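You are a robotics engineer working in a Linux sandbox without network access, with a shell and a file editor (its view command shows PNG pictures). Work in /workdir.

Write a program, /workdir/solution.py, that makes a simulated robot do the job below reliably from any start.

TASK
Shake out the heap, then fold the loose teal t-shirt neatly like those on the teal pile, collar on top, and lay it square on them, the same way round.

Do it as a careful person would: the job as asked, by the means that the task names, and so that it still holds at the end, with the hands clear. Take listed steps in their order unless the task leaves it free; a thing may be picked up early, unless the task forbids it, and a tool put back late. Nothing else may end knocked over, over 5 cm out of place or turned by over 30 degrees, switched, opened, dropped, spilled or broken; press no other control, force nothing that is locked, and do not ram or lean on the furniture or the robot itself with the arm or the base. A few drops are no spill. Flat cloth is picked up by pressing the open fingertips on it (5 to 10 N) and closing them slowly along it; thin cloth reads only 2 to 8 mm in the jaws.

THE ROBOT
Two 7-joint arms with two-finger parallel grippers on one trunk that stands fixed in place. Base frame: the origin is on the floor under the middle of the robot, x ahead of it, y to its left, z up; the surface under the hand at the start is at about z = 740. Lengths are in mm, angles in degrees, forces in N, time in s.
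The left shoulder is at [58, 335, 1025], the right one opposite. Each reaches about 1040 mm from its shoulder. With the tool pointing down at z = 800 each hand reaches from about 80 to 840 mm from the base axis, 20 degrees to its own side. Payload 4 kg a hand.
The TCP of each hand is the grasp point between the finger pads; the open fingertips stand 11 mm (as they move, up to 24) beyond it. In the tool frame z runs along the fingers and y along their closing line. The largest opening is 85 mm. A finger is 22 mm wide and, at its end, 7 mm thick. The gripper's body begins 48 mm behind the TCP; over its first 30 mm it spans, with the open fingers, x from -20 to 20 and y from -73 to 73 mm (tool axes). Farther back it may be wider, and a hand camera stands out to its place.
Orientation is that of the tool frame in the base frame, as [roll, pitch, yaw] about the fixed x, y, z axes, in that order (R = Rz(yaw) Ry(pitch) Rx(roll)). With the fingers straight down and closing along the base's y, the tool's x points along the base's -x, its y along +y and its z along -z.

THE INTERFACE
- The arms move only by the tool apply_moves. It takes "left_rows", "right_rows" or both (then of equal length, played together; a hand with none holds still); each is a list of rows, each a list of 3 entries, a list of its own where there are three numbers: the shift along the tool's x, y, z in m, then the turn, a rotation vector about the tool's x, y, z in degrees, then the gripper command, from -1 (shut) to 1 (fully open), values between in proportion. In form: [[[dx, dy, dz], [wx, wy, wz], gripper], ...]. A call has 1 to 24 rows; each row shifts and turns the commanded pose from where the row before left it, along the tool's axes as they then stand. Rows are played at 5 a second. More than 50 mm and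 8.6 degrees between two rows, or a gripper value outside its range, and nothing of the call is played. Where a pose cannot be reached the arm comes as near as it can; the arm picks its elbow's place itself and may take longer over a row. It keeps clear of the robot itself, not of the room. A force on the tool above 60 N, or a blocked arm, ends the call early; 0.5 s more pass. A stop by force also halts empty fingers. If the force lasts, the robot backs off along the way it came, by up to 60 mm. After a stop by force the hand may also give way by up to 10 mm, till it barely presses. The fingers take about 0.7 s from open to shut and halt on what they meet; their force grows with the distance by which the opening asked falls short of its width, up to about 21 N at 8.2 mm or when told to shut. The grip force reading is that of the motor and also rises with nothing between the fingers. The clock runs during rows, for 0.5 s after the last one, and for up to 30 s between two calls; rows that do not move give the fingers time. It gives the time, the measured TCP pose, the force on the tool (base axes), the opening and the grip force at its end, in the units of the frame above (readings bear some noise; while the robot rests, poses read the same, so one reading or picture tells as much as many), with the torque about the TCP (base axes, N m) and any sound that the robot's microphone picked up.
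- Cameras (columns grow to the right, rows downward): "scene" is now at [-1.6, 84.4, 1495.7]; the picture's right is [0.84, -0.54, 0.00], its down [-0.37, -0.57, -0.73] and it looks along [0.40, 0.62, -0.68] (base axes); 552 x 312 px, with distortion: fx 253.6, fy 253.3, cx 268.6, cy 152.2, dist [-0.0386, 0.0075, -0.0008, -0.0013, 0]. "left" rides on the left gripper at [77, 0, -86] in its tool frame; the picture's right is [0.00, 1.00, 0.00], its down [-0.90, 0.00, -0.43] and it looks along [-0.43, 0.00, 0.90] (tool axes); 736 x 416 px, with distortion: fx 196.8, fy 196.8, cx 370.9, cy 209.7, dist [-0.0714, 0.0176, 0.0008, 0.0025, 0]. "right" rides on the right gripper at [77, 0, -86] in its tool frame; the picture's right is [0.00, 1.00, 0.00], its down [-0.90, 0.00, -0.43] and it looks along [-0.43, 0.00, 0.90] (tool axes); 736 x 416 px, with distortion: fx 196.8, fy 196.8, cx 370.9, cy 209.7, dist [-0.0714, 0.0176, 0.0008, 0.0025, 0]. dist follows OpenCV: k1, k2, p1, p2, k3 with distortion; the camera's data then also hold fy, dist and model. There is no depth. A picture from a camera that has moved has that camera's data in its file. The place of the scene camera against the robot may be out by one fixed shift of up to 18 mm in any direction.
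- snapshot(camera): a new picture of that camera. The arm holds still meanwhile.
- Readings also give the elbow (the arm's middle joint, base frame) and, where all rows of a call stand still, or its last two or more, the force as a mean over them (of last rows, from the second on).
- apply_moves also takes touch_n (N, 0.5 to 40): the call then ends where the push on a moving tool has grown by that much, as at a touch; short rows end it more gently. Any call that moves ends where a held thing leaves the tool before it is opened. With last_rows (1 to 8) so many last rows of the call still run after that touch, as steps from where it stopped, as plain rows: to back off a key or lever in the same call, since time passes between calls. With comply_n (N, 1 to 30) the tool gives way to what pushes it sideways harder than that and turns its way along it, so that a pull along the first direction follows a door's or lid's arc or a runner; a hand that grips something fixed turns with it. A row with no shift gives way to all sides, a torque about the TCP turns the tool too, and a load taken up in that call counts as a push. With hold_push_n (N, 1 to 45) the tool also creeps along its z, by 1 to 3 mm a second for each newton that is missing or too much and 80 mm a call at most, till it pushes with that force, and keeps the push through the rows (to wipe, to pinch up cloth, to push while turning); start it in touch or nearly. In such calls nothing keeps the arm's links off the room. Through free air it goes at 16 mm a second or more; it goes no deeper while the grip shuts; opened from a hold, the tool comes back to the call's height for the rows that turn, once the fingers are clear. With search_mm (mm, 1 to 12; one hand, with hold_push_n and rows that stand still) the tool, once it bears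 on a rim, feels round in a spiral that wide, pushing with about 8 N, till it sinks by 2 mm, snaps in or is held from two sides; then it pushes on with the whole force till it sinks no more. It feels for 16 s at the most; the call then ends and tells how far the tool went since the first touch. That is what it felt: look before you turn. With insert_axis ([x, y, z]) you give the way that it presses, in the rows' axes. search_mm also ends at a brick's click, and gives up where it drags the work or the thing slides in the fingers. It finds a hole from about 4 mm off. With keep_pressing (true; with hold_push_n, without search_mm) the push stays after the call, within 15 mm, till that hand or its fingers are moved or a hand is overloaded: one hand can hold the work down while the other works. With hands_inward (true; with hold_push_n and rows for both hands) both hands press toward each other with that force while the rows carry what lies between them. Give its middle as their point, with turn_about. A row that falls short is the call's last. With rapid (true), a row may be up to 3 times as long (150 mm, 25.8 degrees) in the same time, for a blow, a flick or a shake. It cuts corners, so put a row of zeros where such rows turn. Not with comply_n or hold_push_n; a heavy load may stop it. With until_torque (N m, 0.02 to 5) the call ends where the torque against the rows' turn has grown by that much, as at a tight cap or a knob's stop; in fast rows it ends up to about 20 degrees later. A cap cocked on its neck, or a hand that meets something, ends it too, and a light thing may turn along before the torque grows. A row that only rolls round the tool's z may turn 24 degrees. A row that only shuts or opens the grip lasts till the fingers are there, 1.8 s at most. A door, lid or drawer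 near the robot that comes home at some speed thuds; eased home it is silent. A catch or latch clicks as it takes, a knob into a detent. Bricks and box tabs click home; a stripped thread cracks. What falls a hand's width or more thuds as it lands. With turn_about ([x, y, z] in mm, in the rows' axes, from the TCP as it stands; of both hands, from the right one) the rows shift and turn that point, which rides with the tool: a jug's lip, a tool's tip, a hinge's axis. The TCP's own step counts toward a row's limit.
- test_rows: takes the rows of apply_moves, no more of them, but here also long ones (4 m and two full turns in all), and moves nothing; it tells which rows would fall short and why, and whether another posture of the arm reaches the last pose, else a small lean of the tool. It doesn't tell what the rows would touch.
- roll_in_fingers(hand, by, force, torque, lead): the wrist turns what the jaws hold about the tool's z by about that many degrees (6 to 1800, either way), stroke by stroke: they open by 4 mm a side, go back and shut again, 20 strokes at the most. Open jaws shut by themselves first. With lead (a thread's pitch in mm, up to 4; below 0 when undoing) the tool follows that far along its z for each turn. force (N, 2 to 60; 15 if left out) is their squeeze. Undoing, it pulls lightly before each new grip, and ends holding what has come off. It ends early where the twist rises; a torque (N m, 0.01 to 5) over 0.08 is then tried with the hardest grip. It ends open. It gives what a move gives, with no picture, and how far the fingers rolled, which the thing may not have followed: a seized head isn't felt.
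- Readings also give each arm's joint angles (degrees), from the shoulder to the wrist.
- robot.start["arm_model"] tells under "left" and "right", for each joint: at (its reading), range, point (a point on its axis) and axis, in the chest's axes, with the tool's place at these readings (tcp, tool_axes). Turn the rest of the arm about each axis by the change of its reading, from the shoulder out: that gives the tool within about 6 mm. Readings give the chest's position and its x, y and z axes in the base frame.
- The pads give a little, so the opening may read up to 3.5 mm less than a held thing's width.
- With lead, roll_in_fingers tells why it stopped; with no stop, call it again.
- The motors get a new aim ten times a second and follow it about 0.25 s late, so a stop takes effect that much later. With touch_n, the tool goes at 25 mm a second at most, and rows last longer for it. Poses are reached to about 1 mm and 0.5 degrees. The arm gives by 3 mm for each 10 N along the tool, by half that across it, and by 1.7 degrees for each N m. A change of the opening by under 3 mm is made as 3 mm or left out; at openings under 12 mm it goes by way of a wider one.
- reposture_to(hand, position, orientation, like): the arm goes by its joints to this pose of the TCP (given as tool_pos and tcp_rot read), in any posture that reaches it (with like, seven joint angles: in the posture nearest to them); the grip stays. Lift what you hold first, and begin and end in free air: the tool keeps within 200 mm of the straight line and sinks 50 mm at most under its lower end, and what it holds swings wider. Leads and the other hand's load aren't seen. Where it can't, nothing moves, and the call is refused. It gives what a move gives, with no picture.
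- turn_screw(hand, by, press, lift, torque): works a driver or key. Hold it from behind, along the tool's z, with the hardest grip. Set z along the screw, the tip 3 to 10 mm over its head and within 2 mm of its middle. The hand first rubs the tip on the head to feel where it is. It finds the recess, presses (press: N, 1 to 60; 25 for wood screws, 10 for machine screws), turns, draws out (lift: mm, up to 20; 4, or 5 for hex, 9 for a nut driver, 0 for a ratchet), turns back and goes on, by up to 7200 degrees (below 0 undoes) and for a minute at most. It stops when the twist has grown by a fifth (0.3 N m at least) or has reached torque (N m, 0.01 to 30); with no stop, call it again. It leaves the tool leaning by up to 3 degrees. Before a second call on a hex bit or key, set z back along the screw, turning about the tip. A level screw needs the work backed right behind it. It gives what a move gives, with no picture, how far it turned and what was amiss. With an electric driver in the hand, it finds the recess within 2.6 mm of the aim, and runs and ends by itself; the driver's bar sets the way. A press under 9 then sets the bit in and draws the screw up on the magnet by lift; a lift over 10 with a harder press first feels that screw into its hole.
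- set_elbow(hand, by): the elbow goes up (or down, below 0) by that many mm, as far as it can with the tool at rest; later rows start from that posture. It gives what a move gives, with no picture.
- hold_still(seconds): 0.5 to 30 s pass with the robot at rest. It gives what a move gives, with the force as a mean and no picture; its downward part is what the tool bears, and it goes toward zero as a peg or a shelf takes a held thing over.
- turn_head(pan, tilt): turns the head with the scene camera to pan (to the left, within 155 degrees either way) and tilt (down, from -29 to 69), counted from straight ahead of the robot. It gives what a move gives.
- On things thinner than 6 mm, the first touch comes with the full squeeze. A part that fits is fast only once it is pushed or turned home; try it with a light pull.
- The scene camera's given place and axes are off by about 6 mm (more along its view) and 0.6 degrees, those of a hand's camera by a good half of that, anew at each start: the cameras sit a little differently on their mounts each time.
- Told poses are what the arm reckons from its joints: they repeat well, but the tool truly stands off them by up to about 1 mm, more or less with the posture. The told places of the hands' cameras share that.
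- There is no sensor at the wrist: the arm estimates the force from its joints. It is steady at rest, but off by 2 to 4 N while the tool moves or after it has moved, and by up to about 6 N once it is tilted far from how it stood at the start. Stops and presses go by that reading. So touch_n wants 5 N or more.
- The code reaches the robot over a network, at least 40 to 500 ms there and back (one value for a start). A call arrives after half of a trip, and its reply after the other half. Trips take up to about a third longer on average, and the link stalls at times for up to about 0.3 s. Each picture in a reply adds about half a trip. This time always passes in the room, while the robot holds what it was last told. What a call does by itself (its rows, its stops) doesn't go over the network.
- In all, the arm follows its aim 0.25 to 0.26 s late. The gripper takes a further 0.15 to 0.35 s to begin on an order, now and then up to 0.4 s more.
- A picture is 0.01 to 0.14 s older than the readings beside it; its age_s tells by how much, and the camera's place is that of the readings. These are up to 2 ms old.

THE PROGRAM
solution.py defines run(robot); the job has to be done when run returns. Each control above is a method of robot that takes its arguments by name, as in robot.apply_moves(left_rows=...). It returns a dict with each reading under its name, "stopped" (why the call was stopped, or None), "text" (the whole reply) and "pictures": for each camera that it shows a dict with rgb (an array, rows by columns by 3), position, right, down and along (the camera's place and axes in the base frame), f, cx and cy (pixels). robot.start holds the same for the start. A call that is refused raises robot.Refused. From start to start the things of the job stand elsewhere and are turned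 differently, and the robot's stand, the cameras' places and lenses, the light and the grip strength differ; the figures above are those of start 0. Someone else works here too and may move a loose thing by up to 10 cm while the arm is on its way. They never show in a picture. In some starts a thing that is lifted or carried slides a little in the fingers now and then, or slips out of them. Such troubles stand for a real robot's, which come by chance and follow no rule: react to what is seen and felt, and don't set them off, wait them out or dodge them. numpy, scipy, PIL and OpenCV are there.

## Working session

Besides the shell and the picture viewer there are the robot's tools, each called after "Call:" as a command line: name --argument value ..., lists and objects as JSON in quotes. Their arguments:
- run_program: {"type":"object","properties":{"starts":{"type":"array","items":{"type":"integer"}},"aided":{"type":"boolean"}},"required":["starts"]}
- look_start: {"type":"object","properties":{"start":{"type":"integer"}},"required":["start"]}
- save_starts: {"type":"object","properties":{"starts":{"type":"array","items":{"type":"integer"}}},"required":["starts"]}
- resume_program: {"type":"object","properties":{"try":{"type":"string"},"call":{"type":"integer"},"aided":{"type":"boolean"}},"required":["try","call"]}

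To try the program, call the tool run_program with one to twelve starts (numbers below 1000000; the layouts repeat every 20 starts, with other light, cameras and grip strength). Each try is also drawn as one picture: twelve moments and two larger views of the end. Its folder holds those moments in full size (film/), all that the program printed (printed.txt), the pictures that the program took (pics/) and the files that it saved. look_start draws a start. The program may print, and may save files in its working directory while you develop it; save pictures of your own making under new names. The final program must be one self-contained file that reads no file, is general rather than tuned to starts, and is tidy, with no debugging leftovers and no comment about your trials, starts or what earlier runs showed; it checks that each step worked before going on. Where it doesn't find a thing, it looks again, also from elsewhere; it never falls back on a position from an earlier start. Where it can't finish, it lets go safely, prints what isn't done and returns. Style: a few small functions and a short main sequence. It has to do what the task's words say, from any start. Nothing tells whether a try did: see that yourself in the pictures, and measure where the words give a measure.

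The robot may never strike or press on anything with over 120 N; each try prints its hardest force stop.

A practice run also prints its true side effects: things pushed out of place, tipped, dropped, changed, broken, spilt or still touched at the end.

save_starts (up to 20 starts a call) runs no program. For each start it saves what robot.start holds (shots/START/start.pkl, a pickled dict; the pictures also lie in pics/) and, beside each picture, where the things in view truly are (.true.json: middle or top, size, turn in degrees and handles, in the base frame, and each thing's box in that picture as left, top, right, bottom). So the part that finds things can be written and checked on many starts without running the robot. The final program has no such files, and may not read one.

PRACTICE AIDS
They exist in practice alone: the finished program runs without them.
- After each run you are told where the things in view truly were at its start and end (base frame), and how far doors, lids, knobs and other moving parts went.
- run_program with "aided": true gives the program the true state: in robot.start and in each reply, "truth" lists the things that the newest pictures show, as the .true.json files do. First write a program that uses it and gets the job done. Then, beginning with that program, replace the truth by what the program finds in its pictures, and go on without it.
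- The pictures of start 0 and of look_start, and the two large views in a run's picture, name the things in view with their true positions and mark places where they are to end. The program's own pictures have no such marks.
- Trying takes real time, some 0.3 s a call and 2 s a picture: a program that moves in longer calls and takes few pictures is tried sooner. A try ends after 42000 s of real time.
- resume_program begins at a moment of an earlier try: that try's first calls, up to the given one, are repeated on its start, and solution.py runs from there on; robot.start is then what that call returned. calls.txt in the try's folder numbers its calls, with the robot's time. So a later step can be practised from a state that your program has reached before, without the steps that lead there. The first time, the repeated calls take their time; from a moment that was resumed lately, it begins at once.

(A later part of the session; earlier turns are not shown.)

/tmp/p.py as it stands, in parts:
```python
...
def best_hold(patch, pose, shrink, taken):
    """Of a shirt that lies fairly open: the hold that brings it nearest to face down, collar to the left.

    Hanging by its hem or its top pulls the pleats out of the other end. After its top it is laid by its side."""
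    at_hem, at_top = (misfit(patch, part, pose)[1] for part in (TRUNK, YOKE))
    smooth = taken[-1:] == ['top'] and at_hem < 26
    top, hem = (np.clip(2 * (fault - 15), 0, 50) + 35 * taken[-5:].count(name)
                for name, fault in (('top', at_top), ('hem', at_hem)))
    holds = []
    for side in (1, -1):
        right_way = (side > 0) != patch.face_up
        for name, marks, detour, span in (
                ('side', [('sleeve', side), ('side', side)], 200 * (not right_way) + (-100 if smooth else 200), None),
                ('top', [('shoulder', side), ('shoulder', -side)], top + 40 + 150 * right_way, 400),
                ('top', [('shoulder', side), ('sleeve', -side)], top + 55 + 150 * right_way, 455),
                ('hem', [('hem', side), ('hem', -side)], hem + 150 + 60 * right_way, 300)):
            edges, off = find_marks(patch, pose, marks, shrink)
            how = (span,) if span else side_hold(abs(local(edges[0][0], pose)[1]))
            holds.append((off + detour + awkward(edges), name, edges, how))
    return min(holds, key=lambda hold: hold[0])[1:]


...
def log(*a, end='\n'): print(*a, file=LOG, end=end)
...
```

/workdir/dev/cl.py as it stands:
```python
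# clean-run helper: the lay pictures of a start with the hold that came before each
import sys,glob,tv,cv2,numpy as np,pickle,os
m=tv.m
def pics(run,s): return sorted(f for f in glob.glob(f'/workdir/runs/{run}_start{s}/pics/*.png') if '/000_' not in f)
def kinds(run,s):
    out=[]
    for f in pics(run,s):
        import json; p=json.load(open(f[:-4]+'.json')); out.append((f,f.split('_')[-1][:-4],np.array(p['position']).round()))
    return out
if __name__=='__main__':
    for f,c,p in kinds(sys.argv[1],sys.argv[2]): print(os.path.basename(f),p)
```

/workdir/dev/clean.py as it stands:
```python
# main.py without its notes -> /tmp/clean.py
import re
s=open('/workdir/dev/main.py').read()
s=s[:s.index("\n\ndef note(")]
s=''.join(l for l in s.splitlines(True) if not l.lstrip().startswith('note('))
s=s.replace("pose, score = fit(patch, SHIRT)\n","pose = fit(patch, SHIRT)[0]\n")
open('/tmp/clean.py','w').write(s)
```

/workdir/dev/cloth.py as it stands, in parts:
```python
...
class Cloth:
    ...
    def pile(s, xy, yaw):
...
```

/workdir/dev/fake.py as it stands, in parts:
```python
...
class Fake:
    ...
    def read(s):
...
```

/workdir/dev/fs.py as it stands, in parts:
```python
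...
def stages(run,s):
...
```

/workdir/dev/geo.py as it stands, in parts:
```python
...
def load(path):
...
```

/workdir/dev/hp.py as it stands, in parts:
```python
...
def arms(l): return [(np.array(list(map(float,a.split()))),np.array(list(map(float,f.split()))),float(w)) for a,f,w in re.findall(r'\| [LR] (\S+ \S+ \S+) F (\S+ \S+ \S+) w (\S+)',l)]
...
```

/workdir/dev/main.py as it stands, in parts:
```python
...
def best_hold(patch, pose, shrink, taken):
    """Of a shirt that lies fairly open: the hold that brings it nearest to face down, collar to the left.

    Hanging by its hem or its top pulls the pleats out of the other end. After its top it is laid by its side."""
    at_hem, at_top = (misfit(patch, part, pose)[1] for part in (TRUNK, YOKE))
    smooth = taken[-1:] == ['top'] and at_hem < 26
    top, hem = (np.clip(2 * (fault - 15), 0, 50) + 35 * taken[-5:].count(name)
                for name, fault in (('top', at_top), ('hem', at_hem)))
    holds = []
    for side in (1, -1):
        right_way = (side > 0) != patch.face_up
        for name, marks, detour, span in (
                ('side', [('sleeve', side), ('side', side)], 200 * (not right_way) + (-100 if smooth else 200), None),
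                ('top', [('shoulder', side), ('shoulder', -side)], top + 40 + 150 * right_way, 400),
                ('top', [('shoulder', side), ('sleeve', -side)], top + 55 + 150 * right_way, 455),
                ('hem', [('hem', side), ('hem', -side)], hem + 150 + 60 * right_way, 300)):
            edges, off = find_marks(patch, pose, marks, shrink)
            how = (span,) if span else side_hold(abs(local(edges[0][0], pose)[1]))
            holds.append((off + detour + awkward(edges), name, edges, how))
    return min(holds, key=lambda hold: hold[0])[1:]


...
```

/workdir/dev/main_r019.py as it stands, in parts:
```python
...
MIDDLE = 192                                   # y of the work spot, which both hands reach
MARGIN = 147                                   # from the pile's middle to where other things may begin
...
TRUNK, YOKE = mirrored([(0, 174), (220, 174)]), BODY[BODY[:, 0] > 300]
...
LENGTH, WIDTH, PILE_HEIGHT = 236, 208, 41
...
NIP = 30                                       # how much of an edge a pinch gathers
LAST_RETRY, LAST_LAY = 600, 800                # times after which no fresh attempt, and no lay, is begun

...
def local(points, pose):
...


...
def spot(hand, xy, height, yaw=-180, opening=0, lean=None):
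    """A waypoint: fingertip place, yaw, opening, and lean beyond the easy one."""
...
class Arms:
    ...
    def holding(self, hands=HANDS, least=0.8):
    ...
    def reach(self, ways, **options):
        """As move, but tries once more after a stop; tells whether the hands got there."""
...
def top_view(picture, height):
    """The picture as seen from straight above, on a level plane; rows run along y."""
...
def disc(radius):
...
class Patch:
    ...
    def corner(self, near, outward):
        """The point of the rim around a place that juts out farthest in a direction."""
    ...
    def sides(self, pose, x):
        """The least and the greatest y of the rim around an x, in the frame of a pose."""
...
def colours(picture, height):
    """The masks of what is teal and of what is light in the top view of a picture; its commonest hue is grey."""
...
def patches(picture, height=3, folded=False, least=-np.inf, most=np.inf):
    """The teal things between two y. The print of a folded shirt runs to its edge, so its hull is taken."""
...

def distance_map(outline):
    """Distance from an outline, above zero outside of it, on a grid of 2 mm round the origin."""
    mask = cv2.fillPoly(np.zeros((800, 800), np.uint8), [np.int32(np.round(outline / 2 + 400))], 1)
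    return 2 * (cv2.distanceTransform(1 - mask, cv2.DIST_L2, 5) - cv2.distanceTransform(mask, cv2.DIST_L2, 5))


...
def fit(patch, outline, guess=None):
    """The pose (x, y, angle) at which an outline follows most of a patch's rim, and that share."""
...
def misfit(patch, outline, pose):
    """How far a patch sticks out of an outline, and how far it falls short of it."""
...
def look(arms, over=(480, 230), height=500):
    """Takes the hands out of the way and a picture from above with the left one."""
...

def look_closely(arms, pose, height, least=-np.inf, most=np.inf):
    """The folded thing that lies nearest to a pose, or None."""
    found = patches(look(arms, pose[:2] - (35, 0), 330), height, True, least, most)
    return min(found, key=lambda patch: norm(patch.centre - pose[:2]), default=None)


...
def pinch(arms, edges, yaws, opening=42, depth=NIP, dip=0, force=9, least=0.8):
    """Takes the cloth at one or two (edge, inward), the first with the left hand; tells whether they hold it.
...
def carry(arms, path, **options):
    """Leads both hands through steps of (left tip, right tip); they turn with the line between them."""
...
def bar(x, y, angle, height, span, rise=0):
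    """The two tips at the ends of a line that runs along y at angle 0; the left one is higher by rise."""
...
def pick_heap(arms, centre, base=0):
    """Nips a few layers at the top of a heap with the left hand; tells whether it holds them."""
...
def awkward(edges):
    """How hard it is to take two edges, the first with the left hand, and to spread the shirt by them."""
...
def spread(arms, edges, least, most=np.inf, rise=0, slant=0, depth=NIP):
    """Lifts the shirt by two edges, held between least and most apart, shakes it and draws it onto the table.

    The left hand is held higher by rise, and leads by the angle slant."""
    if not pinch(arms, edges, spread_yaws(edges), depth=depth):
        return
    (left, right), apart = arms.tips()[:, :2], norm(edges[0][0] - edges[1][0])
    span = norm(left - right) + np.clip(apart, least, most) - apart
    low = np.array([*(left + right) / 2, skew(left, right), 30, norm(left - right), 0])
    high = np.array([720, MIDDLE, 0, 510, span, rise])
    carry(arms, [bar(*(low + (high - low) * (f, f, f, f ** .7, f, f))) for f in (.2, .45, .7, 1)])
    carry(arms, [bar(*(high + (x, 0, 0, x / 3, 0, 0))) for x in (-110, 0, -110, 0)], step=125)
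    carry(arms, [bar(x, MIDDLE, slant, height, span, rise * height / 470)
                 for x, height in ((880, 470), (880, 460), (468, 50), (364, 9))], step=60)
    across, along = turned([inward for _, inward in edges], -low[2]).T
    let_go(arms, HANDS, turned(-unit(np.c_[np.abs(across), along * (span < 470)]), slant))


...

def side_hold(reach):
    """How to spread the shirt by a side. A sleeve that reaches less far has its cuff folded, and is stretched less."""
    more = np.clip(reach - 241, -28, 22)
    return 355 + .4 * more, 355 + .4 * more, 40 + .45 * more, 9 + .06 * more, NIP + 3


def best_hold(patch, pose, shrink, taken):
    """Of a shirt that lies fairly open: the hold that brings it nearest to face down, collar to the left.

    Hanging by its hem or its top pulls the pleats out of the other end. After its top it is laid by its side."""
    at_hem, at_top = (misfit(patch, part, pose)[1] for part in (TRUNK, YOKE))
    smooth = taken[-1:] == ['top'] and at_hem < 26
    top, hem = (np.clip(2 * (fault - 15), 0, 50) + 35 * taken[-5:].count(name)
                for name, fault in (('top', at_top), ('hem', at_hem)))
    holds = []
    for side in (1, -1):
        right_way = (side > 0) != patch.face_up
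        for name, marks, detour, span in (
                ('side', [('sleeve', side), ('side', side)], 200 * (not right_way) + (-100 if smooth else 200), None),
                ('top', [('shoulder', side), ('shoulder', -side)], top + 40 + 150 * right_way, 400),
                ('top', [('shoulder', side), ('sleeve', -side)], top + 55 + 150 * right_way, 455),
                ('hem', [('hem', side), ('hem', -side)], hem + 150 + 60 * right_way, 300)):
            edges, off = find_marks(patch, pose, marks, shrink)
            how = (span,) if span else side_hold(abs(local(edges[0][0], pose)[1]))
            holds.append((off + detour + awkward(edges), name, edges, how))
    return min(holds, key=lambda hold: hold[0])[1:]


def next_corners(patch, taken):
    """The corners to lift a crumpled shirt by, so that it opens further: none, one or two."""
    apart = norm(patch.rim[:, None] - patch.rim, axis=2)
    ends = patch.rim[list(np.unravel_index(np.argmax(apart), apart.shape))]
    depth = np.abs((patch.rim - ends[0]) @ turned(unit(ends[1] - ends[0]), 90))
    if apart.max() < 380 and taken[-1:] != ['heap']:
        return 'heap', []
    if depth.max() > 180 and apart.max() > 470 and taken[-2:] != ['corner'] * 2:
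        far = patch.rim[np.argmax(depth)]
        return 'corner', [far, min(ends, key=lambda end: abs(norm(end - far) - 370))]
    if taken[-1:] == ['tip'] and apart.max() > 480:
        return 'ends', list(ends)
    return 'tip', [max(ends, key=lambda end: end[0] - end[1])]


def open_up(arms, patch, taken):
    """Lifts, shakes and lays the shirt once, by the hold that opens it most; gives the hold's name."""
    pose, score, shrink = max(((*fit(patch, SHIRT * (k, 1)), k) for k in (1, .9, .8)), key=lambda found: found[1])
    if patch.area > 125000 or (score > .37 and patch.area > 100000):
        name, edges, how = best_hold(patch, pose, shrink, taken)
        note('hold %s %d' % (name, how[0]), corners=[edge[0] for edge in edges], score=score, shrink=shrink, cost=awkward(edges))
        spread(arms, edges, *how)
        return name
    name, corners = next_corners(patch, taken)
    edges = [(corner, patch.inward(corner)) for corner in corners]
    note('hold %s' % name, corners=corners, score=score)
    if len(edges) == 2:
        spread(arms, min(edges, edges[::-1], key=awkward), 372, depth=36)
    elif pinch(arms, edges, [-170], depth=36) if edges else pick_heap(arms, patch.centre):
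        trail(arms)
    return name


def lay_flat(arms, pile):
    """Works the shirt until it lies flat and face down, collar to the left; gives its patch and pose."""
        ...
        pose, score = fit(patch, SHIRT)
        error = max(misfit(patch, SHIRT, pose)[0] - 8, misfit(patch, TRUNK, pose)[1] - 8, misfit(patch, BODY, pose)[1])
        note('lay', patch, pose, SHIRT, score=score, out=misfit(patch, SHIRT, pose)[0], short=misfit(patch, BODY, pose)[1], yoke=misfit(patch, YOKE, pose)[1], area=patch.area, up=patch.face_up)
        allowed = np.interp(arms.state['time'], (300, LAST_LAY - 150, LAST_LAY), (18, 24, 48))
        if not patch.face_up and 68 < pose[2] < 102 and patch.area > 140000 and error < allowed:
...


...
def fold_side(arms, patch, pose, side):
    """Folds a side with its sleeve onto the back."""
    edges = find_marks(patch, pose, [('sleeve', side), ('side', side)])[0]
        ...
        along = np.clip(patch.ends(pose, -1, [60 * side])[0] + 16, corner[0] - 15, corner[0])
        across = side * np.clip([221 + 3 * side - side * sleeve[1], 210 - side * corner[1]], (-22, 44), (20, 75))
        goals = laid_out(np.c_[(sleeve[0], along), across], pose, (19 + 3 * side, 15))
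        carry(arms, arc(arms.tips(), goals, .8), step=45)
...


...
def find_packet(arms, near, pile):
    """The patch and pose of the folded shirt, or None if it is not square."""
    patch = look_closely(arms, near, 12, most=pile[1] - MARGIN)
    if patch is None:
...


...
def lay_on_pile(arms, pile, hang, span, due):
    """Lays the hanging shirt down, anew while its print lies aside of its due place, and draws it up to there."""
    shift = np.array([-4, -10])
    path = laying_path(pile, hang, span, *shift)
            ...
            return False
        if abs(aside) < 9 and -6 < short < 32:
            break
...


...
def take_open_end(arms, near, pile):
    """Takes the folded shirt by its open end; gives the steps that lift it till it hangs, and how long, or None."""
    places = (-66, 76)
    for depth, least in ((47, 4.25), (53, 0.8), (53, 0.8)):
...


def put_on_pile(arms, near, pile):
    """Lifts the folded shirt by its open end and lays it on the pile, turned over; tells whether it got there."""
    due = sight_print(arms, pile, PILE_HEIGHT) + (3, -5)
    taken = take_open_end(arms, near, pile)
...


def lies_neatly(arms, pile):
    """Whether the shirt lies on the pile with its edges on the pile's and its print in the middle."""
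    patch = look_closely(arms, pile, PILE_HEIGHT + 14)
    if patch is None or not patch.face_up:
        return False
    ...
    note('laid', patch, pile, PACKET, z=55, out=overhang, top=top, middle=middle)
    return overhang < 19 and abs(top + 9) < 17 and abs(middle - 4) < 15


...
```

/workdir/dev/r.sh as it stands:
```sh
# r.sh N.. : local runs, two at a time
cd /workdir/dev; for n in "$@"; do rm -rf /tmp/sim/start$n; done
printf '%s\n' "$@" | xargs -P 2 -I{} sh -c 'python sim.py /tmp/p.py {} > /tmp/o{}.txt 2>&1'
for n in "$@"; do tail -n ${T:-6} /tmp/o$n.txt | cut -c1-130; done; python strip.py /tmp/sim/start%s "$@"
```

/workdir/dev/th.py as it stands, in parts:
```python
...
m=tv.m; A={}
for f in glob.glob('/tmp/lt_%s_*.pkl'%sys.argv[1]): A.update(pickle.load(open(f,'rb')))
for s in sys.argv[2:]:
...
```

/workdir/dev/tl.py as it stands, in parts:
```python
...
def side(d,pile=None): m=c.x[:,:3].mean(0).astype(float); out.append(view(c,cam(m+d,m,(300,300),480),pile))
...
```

View /tmp/a.jpg

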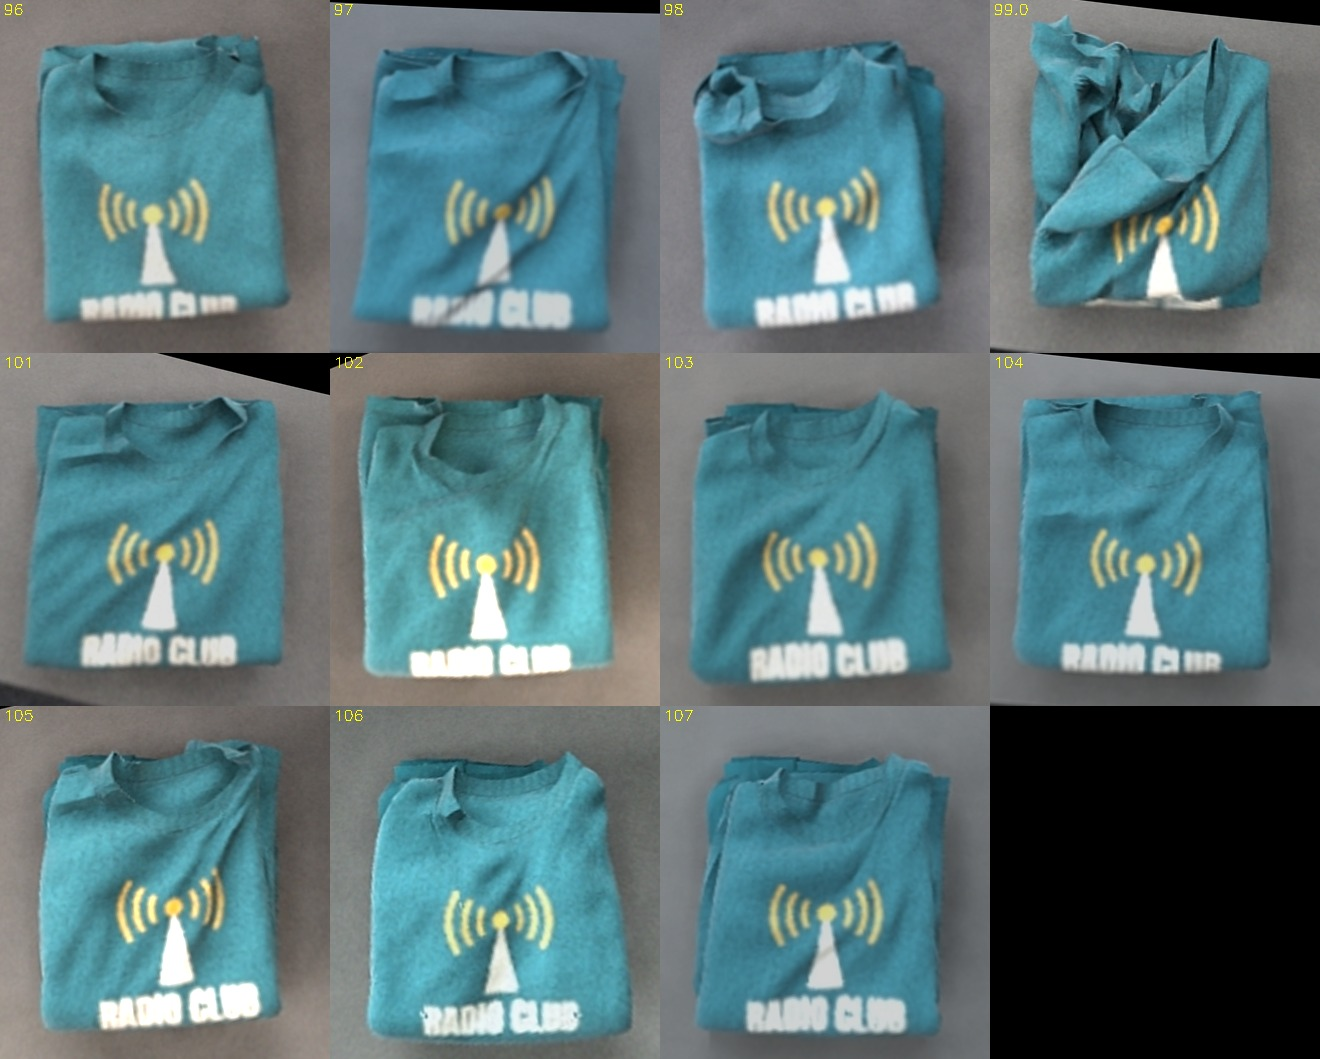

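```bash
cd /workdir/dev; python - <<'E'
s=open('main.py').read()
def rep(a,b,n=1):
    global s
    assert s.count(a)==n,(a,s.count(a))
    s=s.replace(a,b)
rep("LAST_RETRY, LAST_LAY = 600, 800                #","LAST_RETRY, LAST_LAY = 1100, 1450              #")
# roughness
rep('''def distance_map(outline):''','''def roughness(picture, height):
    """How much the shade of the cloth varies from place to place; ridges and bunches raise it."""
    cloth = np.float32(cv2.erode(colours(picture, height)[0], disc(7)))
    shade = np.log(top_view(picture, height)[..., 1:].sum(2, dtype=np.float32) + 2) * cloth
    fine, coarse = (cv2.GaussianBlur(shade, (0, 0), blur) / (cv2.GaussianBlur(cloth, (0, 0), blur) + 1e-6)
                    for blur in (0.8, 6))
    return (fine - coarse)[cloth > 0].std()


def distance_map(outline):''')
rep('''def look_closely(arms, pose, height, least=-np.inf, most=np.inf):
    """The folded thing that lies nearest to a pose, or None."""
    found = patches(look(arms, pose[:2] - (35, 0), 330), height, True, least, most)
    return min(found, key=lambda patch: norm(patch.centre - pose[:2]), default=None)
''','''def look_closely(arms, pose, height, most=np.inf):
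    """The folded thing that lies nearest to a pose, or None, and the picture of it."""
    picture = look(arms, pose[:2] - (35, 0), 330)
    found = patches(picture, height, True, most=most)
    return min(found, key=lambda patch: norm(patch.centre - pose[:2]), default=None), picture
''')
rep("patch = look_closely(arms, near, 12, most=pile[1] - MARGIN)","patch = look_closely(arms, near, 12, pile[1] - MARGIN)[0]")
rep('''    """Whether the shirt lies on the pile with its edges on the pile's and its print in the middle."""
    patch = look_closely(arms, pile, PILE_HEIGHT + 14)
''','''    """Whether the shirt lies smoothly on the pile, with its edges on the pile's and its print in the middle."""
    patch, picture = look_closely(arms, pile, PILE_HEIGHT + 14)
''')
rep('''    return overhang < 19 and abs(top + 9) < 17 and abs(middle - 4) < 15
''','''    smooth = roughness(picture, PILE_HEIGHT + 14) < np.interp(arms.state['time'], (600, LAST_RETRY), (0.118, 0.135))
    return smooth and overhang < 19 and abs(top + 9) < 17 and abs(middle - 5) < 15
''')
# one-hand lays stay on the table
rep('''    carry(arms, [bar(x, MIDDLE, slant, height, span, rise * height / 470)
''','''    y, span = (MIDDLE, span) if arms.holding() else (MIDDLE + 80, 300)    # from one hand it hangs near the table's edge
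    carry(arms, [bar(x, y, slant, height, span, rise * height / 470)
''')
# side hold
rep('''def side_hold(reach):
    """How to spread the shirt by a side. A sleeve that reaches less far has its cuff folded, and is stretched less."""
    more = np.clip(reach - 241, -28, 22)
    return 355 + .4 * more, 355 + .4 * more, 40 + .45 * more, 9 + .06 * more, NIP + 3
''','''def side_hold(sleeve, corner):
    """How to spread the shirt by a side. A sleeve that reaches less far has its cuff folded, and is stretched less."""
    more = np.clip(abs(sleeve[1]) - 241, -28, 22)
    span = 355 + .4 * more
    span += np.clip((norm(sleeve - corner) - span) / 2 + 1, -7, 10)
    return span, span, 40 + .45 * more, 9 + .06 * more, NIP + 3
''')
rep("side_hold(abs(local(edges[0][0], pose)[1]))","side_hold(*(local(edge, pose) for edge, _ in edges))")
rep('''    Hanging by its hem or its top pulls the pleats out of the other end. After its top it is laid by its side."""''',
    '''    Hanging by its top pulls the pleats out, and by its hem it is turned round. After either it is laid by its side."""''')
rep("smooth = taken[-1:] == ['top'] and at_hem < 26","smooth = taken[-1:] in (['top'], ['hem']) and at_hem < 26")
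rep("hem + 150 + 60 * right_way, 300)):","hem + (110 if patch.face_up else 280) + 60 * right_way, 300)):")
# no circles among the first holds
rep("    if depth.max() > 180 and apart.max() > 470 and taken[-2:] != ['corner'] * 2:",
    "    if depth.max() > 180 and apart.max() > 470 and (taken[-1:] in (['tip'], ['ends']) or taken[-2:-1] == ['ends']):")
rep("    if patch.area > 125000 or (score > .37 and patch.area > 100000):",
    "    if patch.area > 125000 or (score > .37 and patch.area > 100000 and taken[-1:] in (['ends'], ['corner'])):")
rep('''depth=36)
    elif pinch(arms, edges, [-170], depth=36) if edges else pick_heap(arms, patch.centre):
''','''depth=36)
        return name
    arms.reach({'right': [spot('right', (500, -260), 230, -180, 85)]})
    if pinch(arms, edges, [-170], depth=36) if edges else pick_heap(arms, patch.centre):
''')
rep("misfit(patch, TRUNK, pose)[1] - 8, misfit","misfit(patch, TRUNK, pose)[1] - 2, misfit")
rep("(300, LAST_LAY - 150, LAST_LAY), (18, 24, 48))","(450, LAST_LAY - 200, LAST_LAY), (15, 22, 48))")
# creases
rep('''    """Folds a side with its sleeve onto the back."""''','''    """Folds a side with its sleeve onto the back. The second side makes up for a first one that came out wide."""''')
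rep('''        across = side * np.clip([221 + 3 * side - side * sleeve[1], 210 - side * corner[1]], (-22, 44), (20, 75))
''','''        width = 204 if side < 0 else 232 + np.clip(patch.sides(pose, 240)[0] + WIDTH / 2 - 2, -20, 8)
        across = side * np.clip([width - side * sleeve[1], width - 15 - side * corner[1]], (-36, 32), (28, 86))
''')
# transfer
rep("shift = np.array([-4, -10])","shift = np.array([-12, -12])")
rep("if abs(aside) < 9 and -6 < short < 32:","if abs(aside) < 9 and -8 < short < 32:")
rep("PILE_HEIGHT) + (3, -5)","PILE_HEIGHT) + (3, -2)")
rep("places = (-66, 76)","places = (-69, 73)")
open('main.py','w').write(s)
E
python clean.py; awk 'length>120' /tmp/clean.py; diff main.py main_r019.py | grep -c '^<'; cat > hq.py <<'E'
# hq.py RUN: what the present policy would do in each recorded state
import sys,pickle,glob,tv,numpy as np
m=tv.m; A={}
for f in glob.glob('/tmp/lt_%s_*.pkl'%sys.argv[1]): A.update(pickle.load(open(f,'rb')))
for s in sys.argv[2:]:
    L=A[s]; taken=[]
    if s=='103':
        names=['start','heap','tip','ends','corner','hem','top','hem','top','side','top','side']; L=[(n,*l[1:]) for n,l in zip(names,L)]
    for i,l in enumerate(L[:-1]):
        taken=[] if l[0]=='start' else taken+[l[0]]
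        nx=L[i+1]
        if nx[0]=='start': continue
        P=max(m.patches(tv.load(l[1]),3,most=600),key=lambda q:q.area)
        pose,score,shrink=max(((*m.fit(P,m.SHIRT*(k,1)),k) for k in (1,.9,.8)),key=lambda f:f[1])
        if P.area>125000 or (score>.37 and P.area>100000 and taken[-1:] in (['ends'],['corner'])):
            name,edges,how=m.best_hold(P,pose,shrink,taken)
            t='%s %s awk %.0f'%([m.local(e[0],pose).round().astype(int).tolist() for e in edges],np.round(how[:1]),m.awkward(edges))
        else: name,t=m.next_corners(P,taken)[0],''
        if name!=nx[0]: print('%s.%d'%(s,i),l[0].ljust(6),'up  ' if l[6] else 'down','%4.0f'%pose[2],'t%d y%d'%(l[4][1],l[4][3]),'was',nx[0],'now',name,t,flush=True)
E
(python hq.py 019 96 97 98 99 101 > /tmp/m1.txt &  python hq.py 019 100 102 103 104 105 106 107 > /tmp/m2.txt; wait); cat /tmp/m1.txt /tmp/m2.txt
```

```text
45
97.5 side   down   86 t4 y36 was hem now top [[373, -173], [360, 262]] [455] awk 24
97.6 hem    up     -1 t12 y29 was top now side [[372, -243], [12, -159]] [363.] awk 32
98.6 side   down   86 t7 y28 was hem now top [[369, -225], [358, 261]] [455] awk 30
98.7 hem    up     -1 t10 y21 was top now side [[357, -215], [21, -163]] [343.] awk 6
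98.11 side   down   90 t2 y35 was hem now top [[358, -199], [341, 219]] [455] awk 19
98.12 hem    up     -4 t22 y17 was top now side [[397, -223], [20, -167]] [358.] awk 20
98.14 side   down   87 t10 y106 was hem now side [[354, 245], [12, 169]] [355.] awk 18
98.15 hem    up      4 t19 y16 was top now side [[388, -233], [20, -152]] [362.] awk 14
98.17 side   down   89 t16 y106 was hem now side [[353, 218], [18, 172]] [343.] awk 17
98.18 hem    up      6 t23 y88 was top now side [[389, -240], [15, -153]] [364.] awk 12
98.23 side   down   86 t7 y90 was hem now top [[406, -207], [345, 260]] [455] awk 24
98.24 hem    up      0 t10 y-4 was top now side [[368, -251], [10, -163]] [365.] awk 28
99.14 hem    down    2 t214 y39 was hem now tip 
99.15 hem    down    6 t222 y31 was hem now tip 
99.16 hem    down    0 t227 y35 was hem now tip 
99.17 hem    down    6 t227 y41 was hem now tip 
99.18 hem    down    6 t241 y37 was side now tip 
99.25 hem    up     -1 t8 y34 was top now side [[385, -210], [14, -166]] [354.] awk 7
101.4 hem    down  -11 t23 y34 was top now side [[343, 251], [23, 176]] [352.] awk 140
101.7 hem    up      4 t20 y62 was top now side [[372, -174], [21, -157]] [348.] awk 5
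100.5 hem    up      2 t13 y17 was top now side [[376, -225], [12, -170]] [358.] awk 11
103.6 top    down -170 t4 y42 was hem now side [[296, 202], [19, 170]] [337.] awk 83
103.7 hem    up      0 t6 y34 was top now side [[399, -208], [14, -170]] [354.] awk 10
104.5 hem    up     -4 t18 y48 was top now side [[381, -191], [25, -157]] [352.] awk 7
104.7 side   down   88 t8 y58 was hem now top [[382, -124], [346, 232]] [455] awk 16
104.8 hem    up      1 t15 y26 was top now side [[357, -262], [9, -158]] [365.] awk 37
104.10 side   down   84 t7 y74 was hem now top [[417, -201], [351, 270]] [455] awk 28
104.11 hem    up     -2 t9 y16 was top now side [[371, -246], [12, -162]] [364.] awk 35
105.12 hem    up     -1 t8 y29 was top now side [[370, -209], [11, -168]] [353.] awk 9
106.3 corner down   82 t16 y199 was hem now side [[338, 221], [-5, 178]] [347.] awk 11
106.6 side   down   86 t69 y33 was hem now top [[338, -252], [340, 212]] [455] awk 27
```

```bash
cd /workdir/dev; python - <<'E'
s=open('main.py').read()
def rep(a,b,n=1):
    global s
    assert s.count(a)==n,(a,s.count(a))
    s=s.replace(a,b)
rep("smooth = taken[-1:] in (['top'], ['hem']) and at_hem < 26","smooth = at_hem < 26 and (taken[-1:] == ['top'] or (taken[-1:] == ['hem'] and patch.face_up))")
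rep("(-100 if smooth else 200)","(-100 if smooth else 340)")
open('main.py','w').write(s)
E
python cl.py 019 103 | sed -n 6,14p; awk '{print $1,$2,$4}' ../runs/019_start103/calls.txt | sed -n 76,110p | tr '\n' ';'; python - <<'E'
import cl,tv,fs,cv2,numpy as np
K=cl.kinds('019',103)[7:10]
cv2.imwrite('/tmp/a.jpg',np.vstack([np.hstack([tv.load(k[0])['rgb'] for k in K[:2]]),np.hstack([tv.load(K[2][0])['rgb']]*2)])[:416,:,::-1])
E
(python hq.py 019 96 97 98 99 101 > /tmp/m1.txt &  python hq.py 019 100 102 103 104 105 106 107 > /tmp/m2.txt; wait); cat /tmp/m1.txt /tmp/m2.txt | grep -v "hem    up"
```

```text
062_left.png [ 548.  232. 1341.]
075_left.png [ 549.  232. 1341.]
089_left.png [ 550.  232. 1340.]
102_left.png [ 541.  248. 1338.]
114_left.png [ 549.  236. 1342.]
126_left.png [ 551.  232. 1339.]
139_left.png [ 550.  236. 1340.]
151_left.png [ 550.  232. 1340.]
162_left.png [ 548.  233. 1342.]
76 194.9 snapshot;77 198.4 apply_moves;78 199.7 apply_moves;79 201.8 apply_moves;80 202.7 apply_moves;81 206.0 apply_moves;82 208.4 apply_moves;83 212.4 apply_moves;84 216.3 apply_moves;85 220.0 apply_moves;86 220.2 snapshot;87 224.7 apply_moves;88 226.0 apply_moves;89 228.1 apply_moves;90 229.2 apply_moves;91 231.5 apply_moves;92 234.6 apply_moves;93 238.7 apply_moves;94 241.6 apply_moves;95 244.6 apply_moves;96 244.8 snapshot;97 249.5 apply_moves;98 250.8 apply_moves;99 252.9 apply_moves;100 253.8 apply_moves;101 258.3 apply_moves;102 261.4 apply_moves;103 265.7 apply_moves;104 269.6 apply_moves;105 273.4 apply_moves;106 274.9 set_elbow;107 275.1 snapshot;108 279.8 apply_moves;109 281.1 apply_moves;110 283.2 apply_moves;97.5 side   down   86 t4 y36 was hem now top [[373, -173], [360, 262]] [455] awk 24
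98.6 side   down   86 t7 y28 was hem now top [[369, -225], [358, 261]] [455] awk 30
98.11 side   down   90 t2 y35 was hem now top [[358, -199], [341, 219]] [455] awk 19
98.14 side   down   87 t10 y106 was hem now top [[381, -224], [354, 245]] [455] awk 27
98.17 side   down   89 t16 y106 was hem now top [[363, -236], [353, 218]] [455] awk 23
98.23 side   down   86 t7 y90 was hem now top [[406, -207], [345, 260]] [455] awk 24
99.14 hem    down    2 t214 y39 was hem now tip 
99.15 hem    down    6 t222 y31 was hem now tip 
99.16 hem    down    0 t227 y35 was hem now tip 
99.17 hem    down    6 t227 y41 was hem now tip 
99.18 hem    down    6 t241 y37 was side now tip 
103.6 top    down -170 t4 y42 was hem now side [[296, 202], [19, 170]] [337.] awk 83
104.7 side   down   88 t8 y58 was hem now top [[382, -124], [346, 232]] [455] awk 16
104.10 side   down   84 t7 y74 was hem now top [[417, -201], [351, 270]] [455] awk 28
106.3 corner down   82 t16 y199 was hem now top [[271, -166], [338, 221]] [455] awk 55
106.6 side   down   86 t69 y33 was hem now top [[338, -252], [340, 212]] [455] awk 27Traceback (most recent call last):
  File "<stdin>", line 1, in <module>
  File "/workdir/dev/fs.py", line 3, in <module>
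    m=tv.m; run=sys.argv[1]; rows=[]
                ~~~~~~~~^^^
IndexError: list index out of range
```

View /tmp/a.jpg

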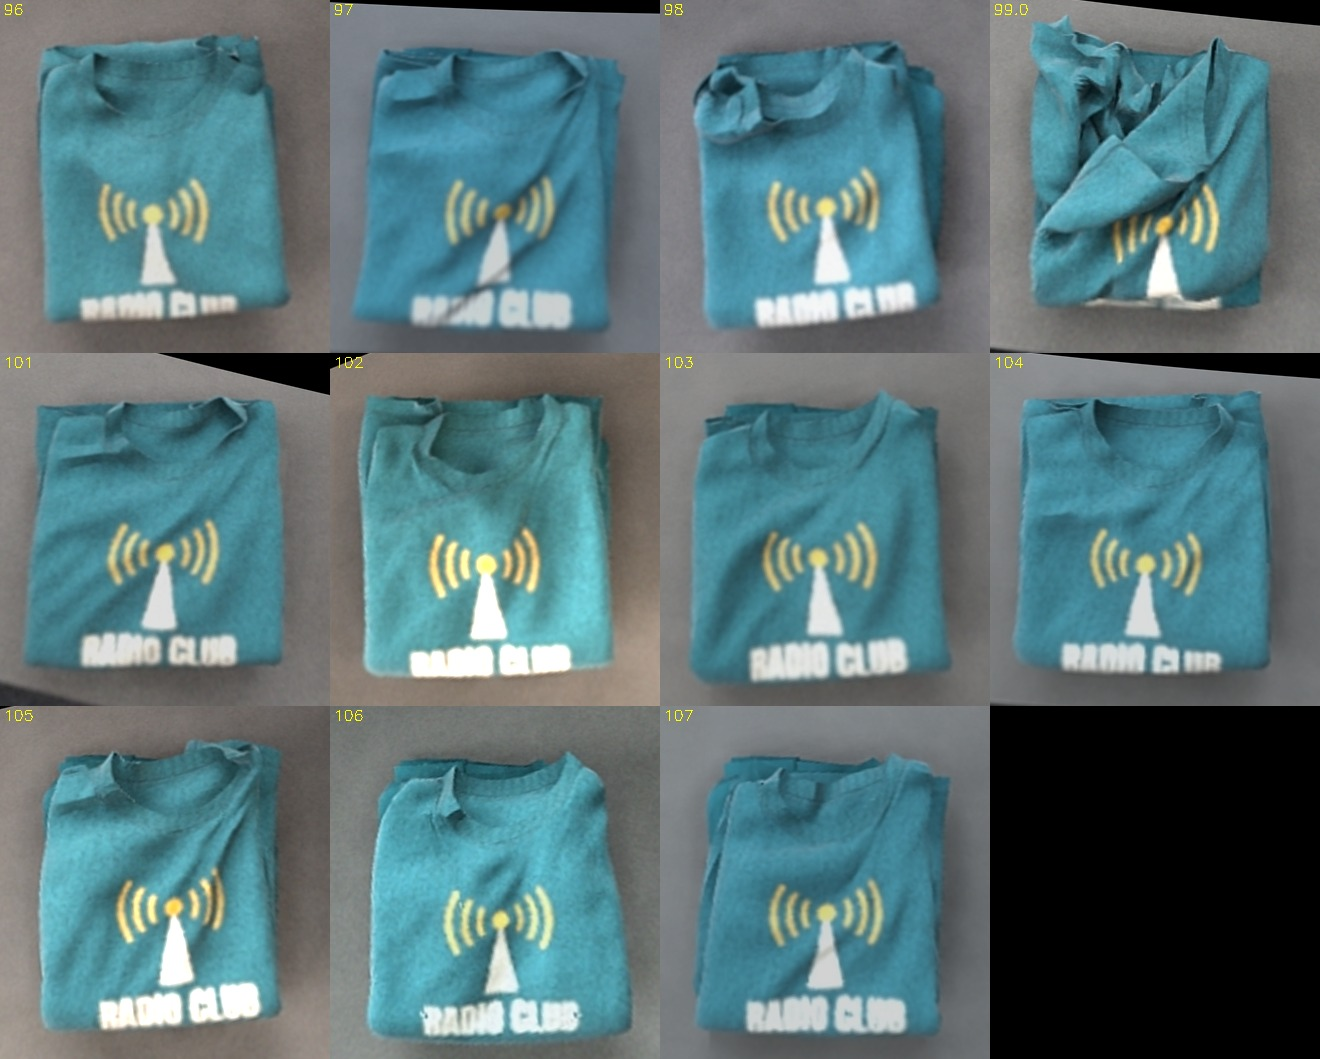

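```bash
cd /workdir/dev; python - <<'E'
s=open('main.py').read()
def rep(a,b,n=1):
    global s
    assert s.count(a)==n,(a,s.count(a))
    s=s.replace(a,b)
rep("hem + (110 if patch.face_up else 280) + 60 * right_way, 300)):","hem + 130 + 150 * sideways + 60 * right_way, 300)):")
rep("    top, hem = (np.clip(2 * (fault - 15)","    sideways = taken[-1:] == ['side'] and not patch.face_up\n    top, hem = (np.clip(2 * (fault - 15)")
open('main.py','w').write(s)
E
python clean.py; awk 'length>120' /tmp/clean.py; (python hq.py 019 96 97 98 99 101 > /tmp/m1.txt &  python hq.py 019 100 102 103 104 105 106 107 > /tmp/m2.txt; wait); cat /tmp/m1.txt /tmp/m2.txt | grep -v "hem    up" | cut -c1-60
cat > /tmp/t.py <<'E'
import sys; sys.path.insert(0,'/workdir/dev'); sys.argv=['x','019']
import tv,fs
m=tv.m
for a in '96 97 98 99.0 101 102 103 104 105 106 107'.split():
    s,n=(a+'.-1').split('.')[:2]; pre,r,post=fs.stages('019',s)[int(n)]
    i=[k for k,e in enumerate(post) if e[1]=='scene']; print(a,'%.3f'%m.roughness(tv.load(post[i[-1]+1][0]),55),end='; ')
E
python /tmp/t.py; echo; sed 's/^LAST_RETRY, LAST_LAY = 1100, 1450/LAST_RETRY, LAST_LAY = 420, 620/' /tmp/clean.py > /tmp/p.py; (time LAYERS=1 T=30 timeout 280 sh r.sh 2 3) 2>&1 | tail -70
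```

```text
97.5 side   down   86 t4 y36 was hem now top [[373, -173], [
98.6 side   down   86 t7 y28 was hem now top [[369, -225], [
98.11 side   down   90 t2 y35 was hem now top [[358, -199], 
98.14 side   down   87 t10 y106 was hem now top [[381, -224]
98.17 side   down   89 t16 y106 was hem now top [[363, -236]
98.23 side   down   86 t7 y90 was hem now top [[406, -207], 
99.14 hem    down    2 t214 y39 was hem now tip 
99.15 hem    down    6 t222 y31 was hem now tip 
99.16 hem    down    0 t227 y35 was hem now tip 
99.17 hem    down    6 t227 y41 was hem now tip 
99.18 hem    down    6 t241 y37 was side now tip 
103.6 top    down -170 t4 y42 was hem now side [[296, 202], 
104.7 side   down   88 t8 y58 was hem now top [[382, -124], 
104.10 side   down   84 t7 y74 was hem now top [[417, -201],
106.6 side   down   86 t69 y33 was hem now top [[338, -252],
96 0.077; 97 0.101; 98 0.136; 99.0 0.190; 101 0.094; 102 0.086; 103 0.076; 104 0.075; 105 0.116; 106 0.087; 107 0.074; 
  !! singularleft t 2 call 1 [ -30.   -0.    1.   96.    0.   84. -138.]
Shaken out by the heap
Shaken out by the tip
Shaken out by the corner
Shaken out by the top
Shaken out by the side
Shaken out by the top
Shaken out by the tip
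Shaken out by the ends
Shaken out by the top
Shaken out by the side
  !! singularright t 271 call 130 [ 47.  32.   8. 123. -29.   9. -17.]
The half fold has come out crooked; starting afresh.
Shaken out by the heap
Shaken out by the tip
Shaken out by the corner
Shaken out by the top
Shaken out by the side
  !! singularright t 446 call 215 [ 53.  33.   9. 120. -17.  11. -35.]
  !! arms t 501 call 248 15 1 1 [610. 131. 884.] [466. 161. 893.]
Not done: the shirt does not lie neatly on the pile
== start 2 sim 570 awake 294 real 114
Shaken out by the heap
Shaken out by the tip
Shaken out by the corner
Shaken out by the top
Shaken out by the top
Shaken out by the side
  !! singularright t 184 call 88 [ 46.  35.   9. 117. -24.   9. -19.]
The shirt has not come to lie neatly on the pile; starting afresh.
Shaken out by the tip
Shaken out by the tip
Shaken out by the ends
Shaken out by the corner
  !! singularright t 386 call 197 [ 60.  32.  13. 124. -10.   9. -54.]
The half fold has come out crooked; starting afresh.
Shaken out by the heap
Shaken out by the tip
Shaken out by the tip
Shaken out by the corner
Shaken out by the top
Shaken out by the side
  !! singularright t 579 call 295 [ 46.  37.   7. 119. -31.   8. -16.]
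Not done: the shirt does not lie neatly on the pile
== start 3 sim 725 awake 359 real 145
Traceback (most recent call last):
  File "/workdir/dev/strip.py", line 8, in <module>
    w=max(r.shape[1] for r in rows); im=np.vstack([np.pad(r,((0,0),(0,w-r.shape[1]),(0,0))) for r in rows]); k=min(1,1900/w,1500/im.shape[0])
ValueError: max() iterable argument is empty

real	2m25.793s
user	4m17.003s
sys	0m1.186s
```

```bash
cd /workdir/dev; python clean.py; cp /tmp/clean.py ../solution.py; cp /tmp/clean.py clean_r020.py; cp main.py main_r020.py; grep -n "LAST_RETRY, LAST_LAY" ../solution.py
```

```text
39:LAST_RETRY, LAST_LAY = 1100, 1450              # times after which no fresh attempt, and no lay, is begun
```

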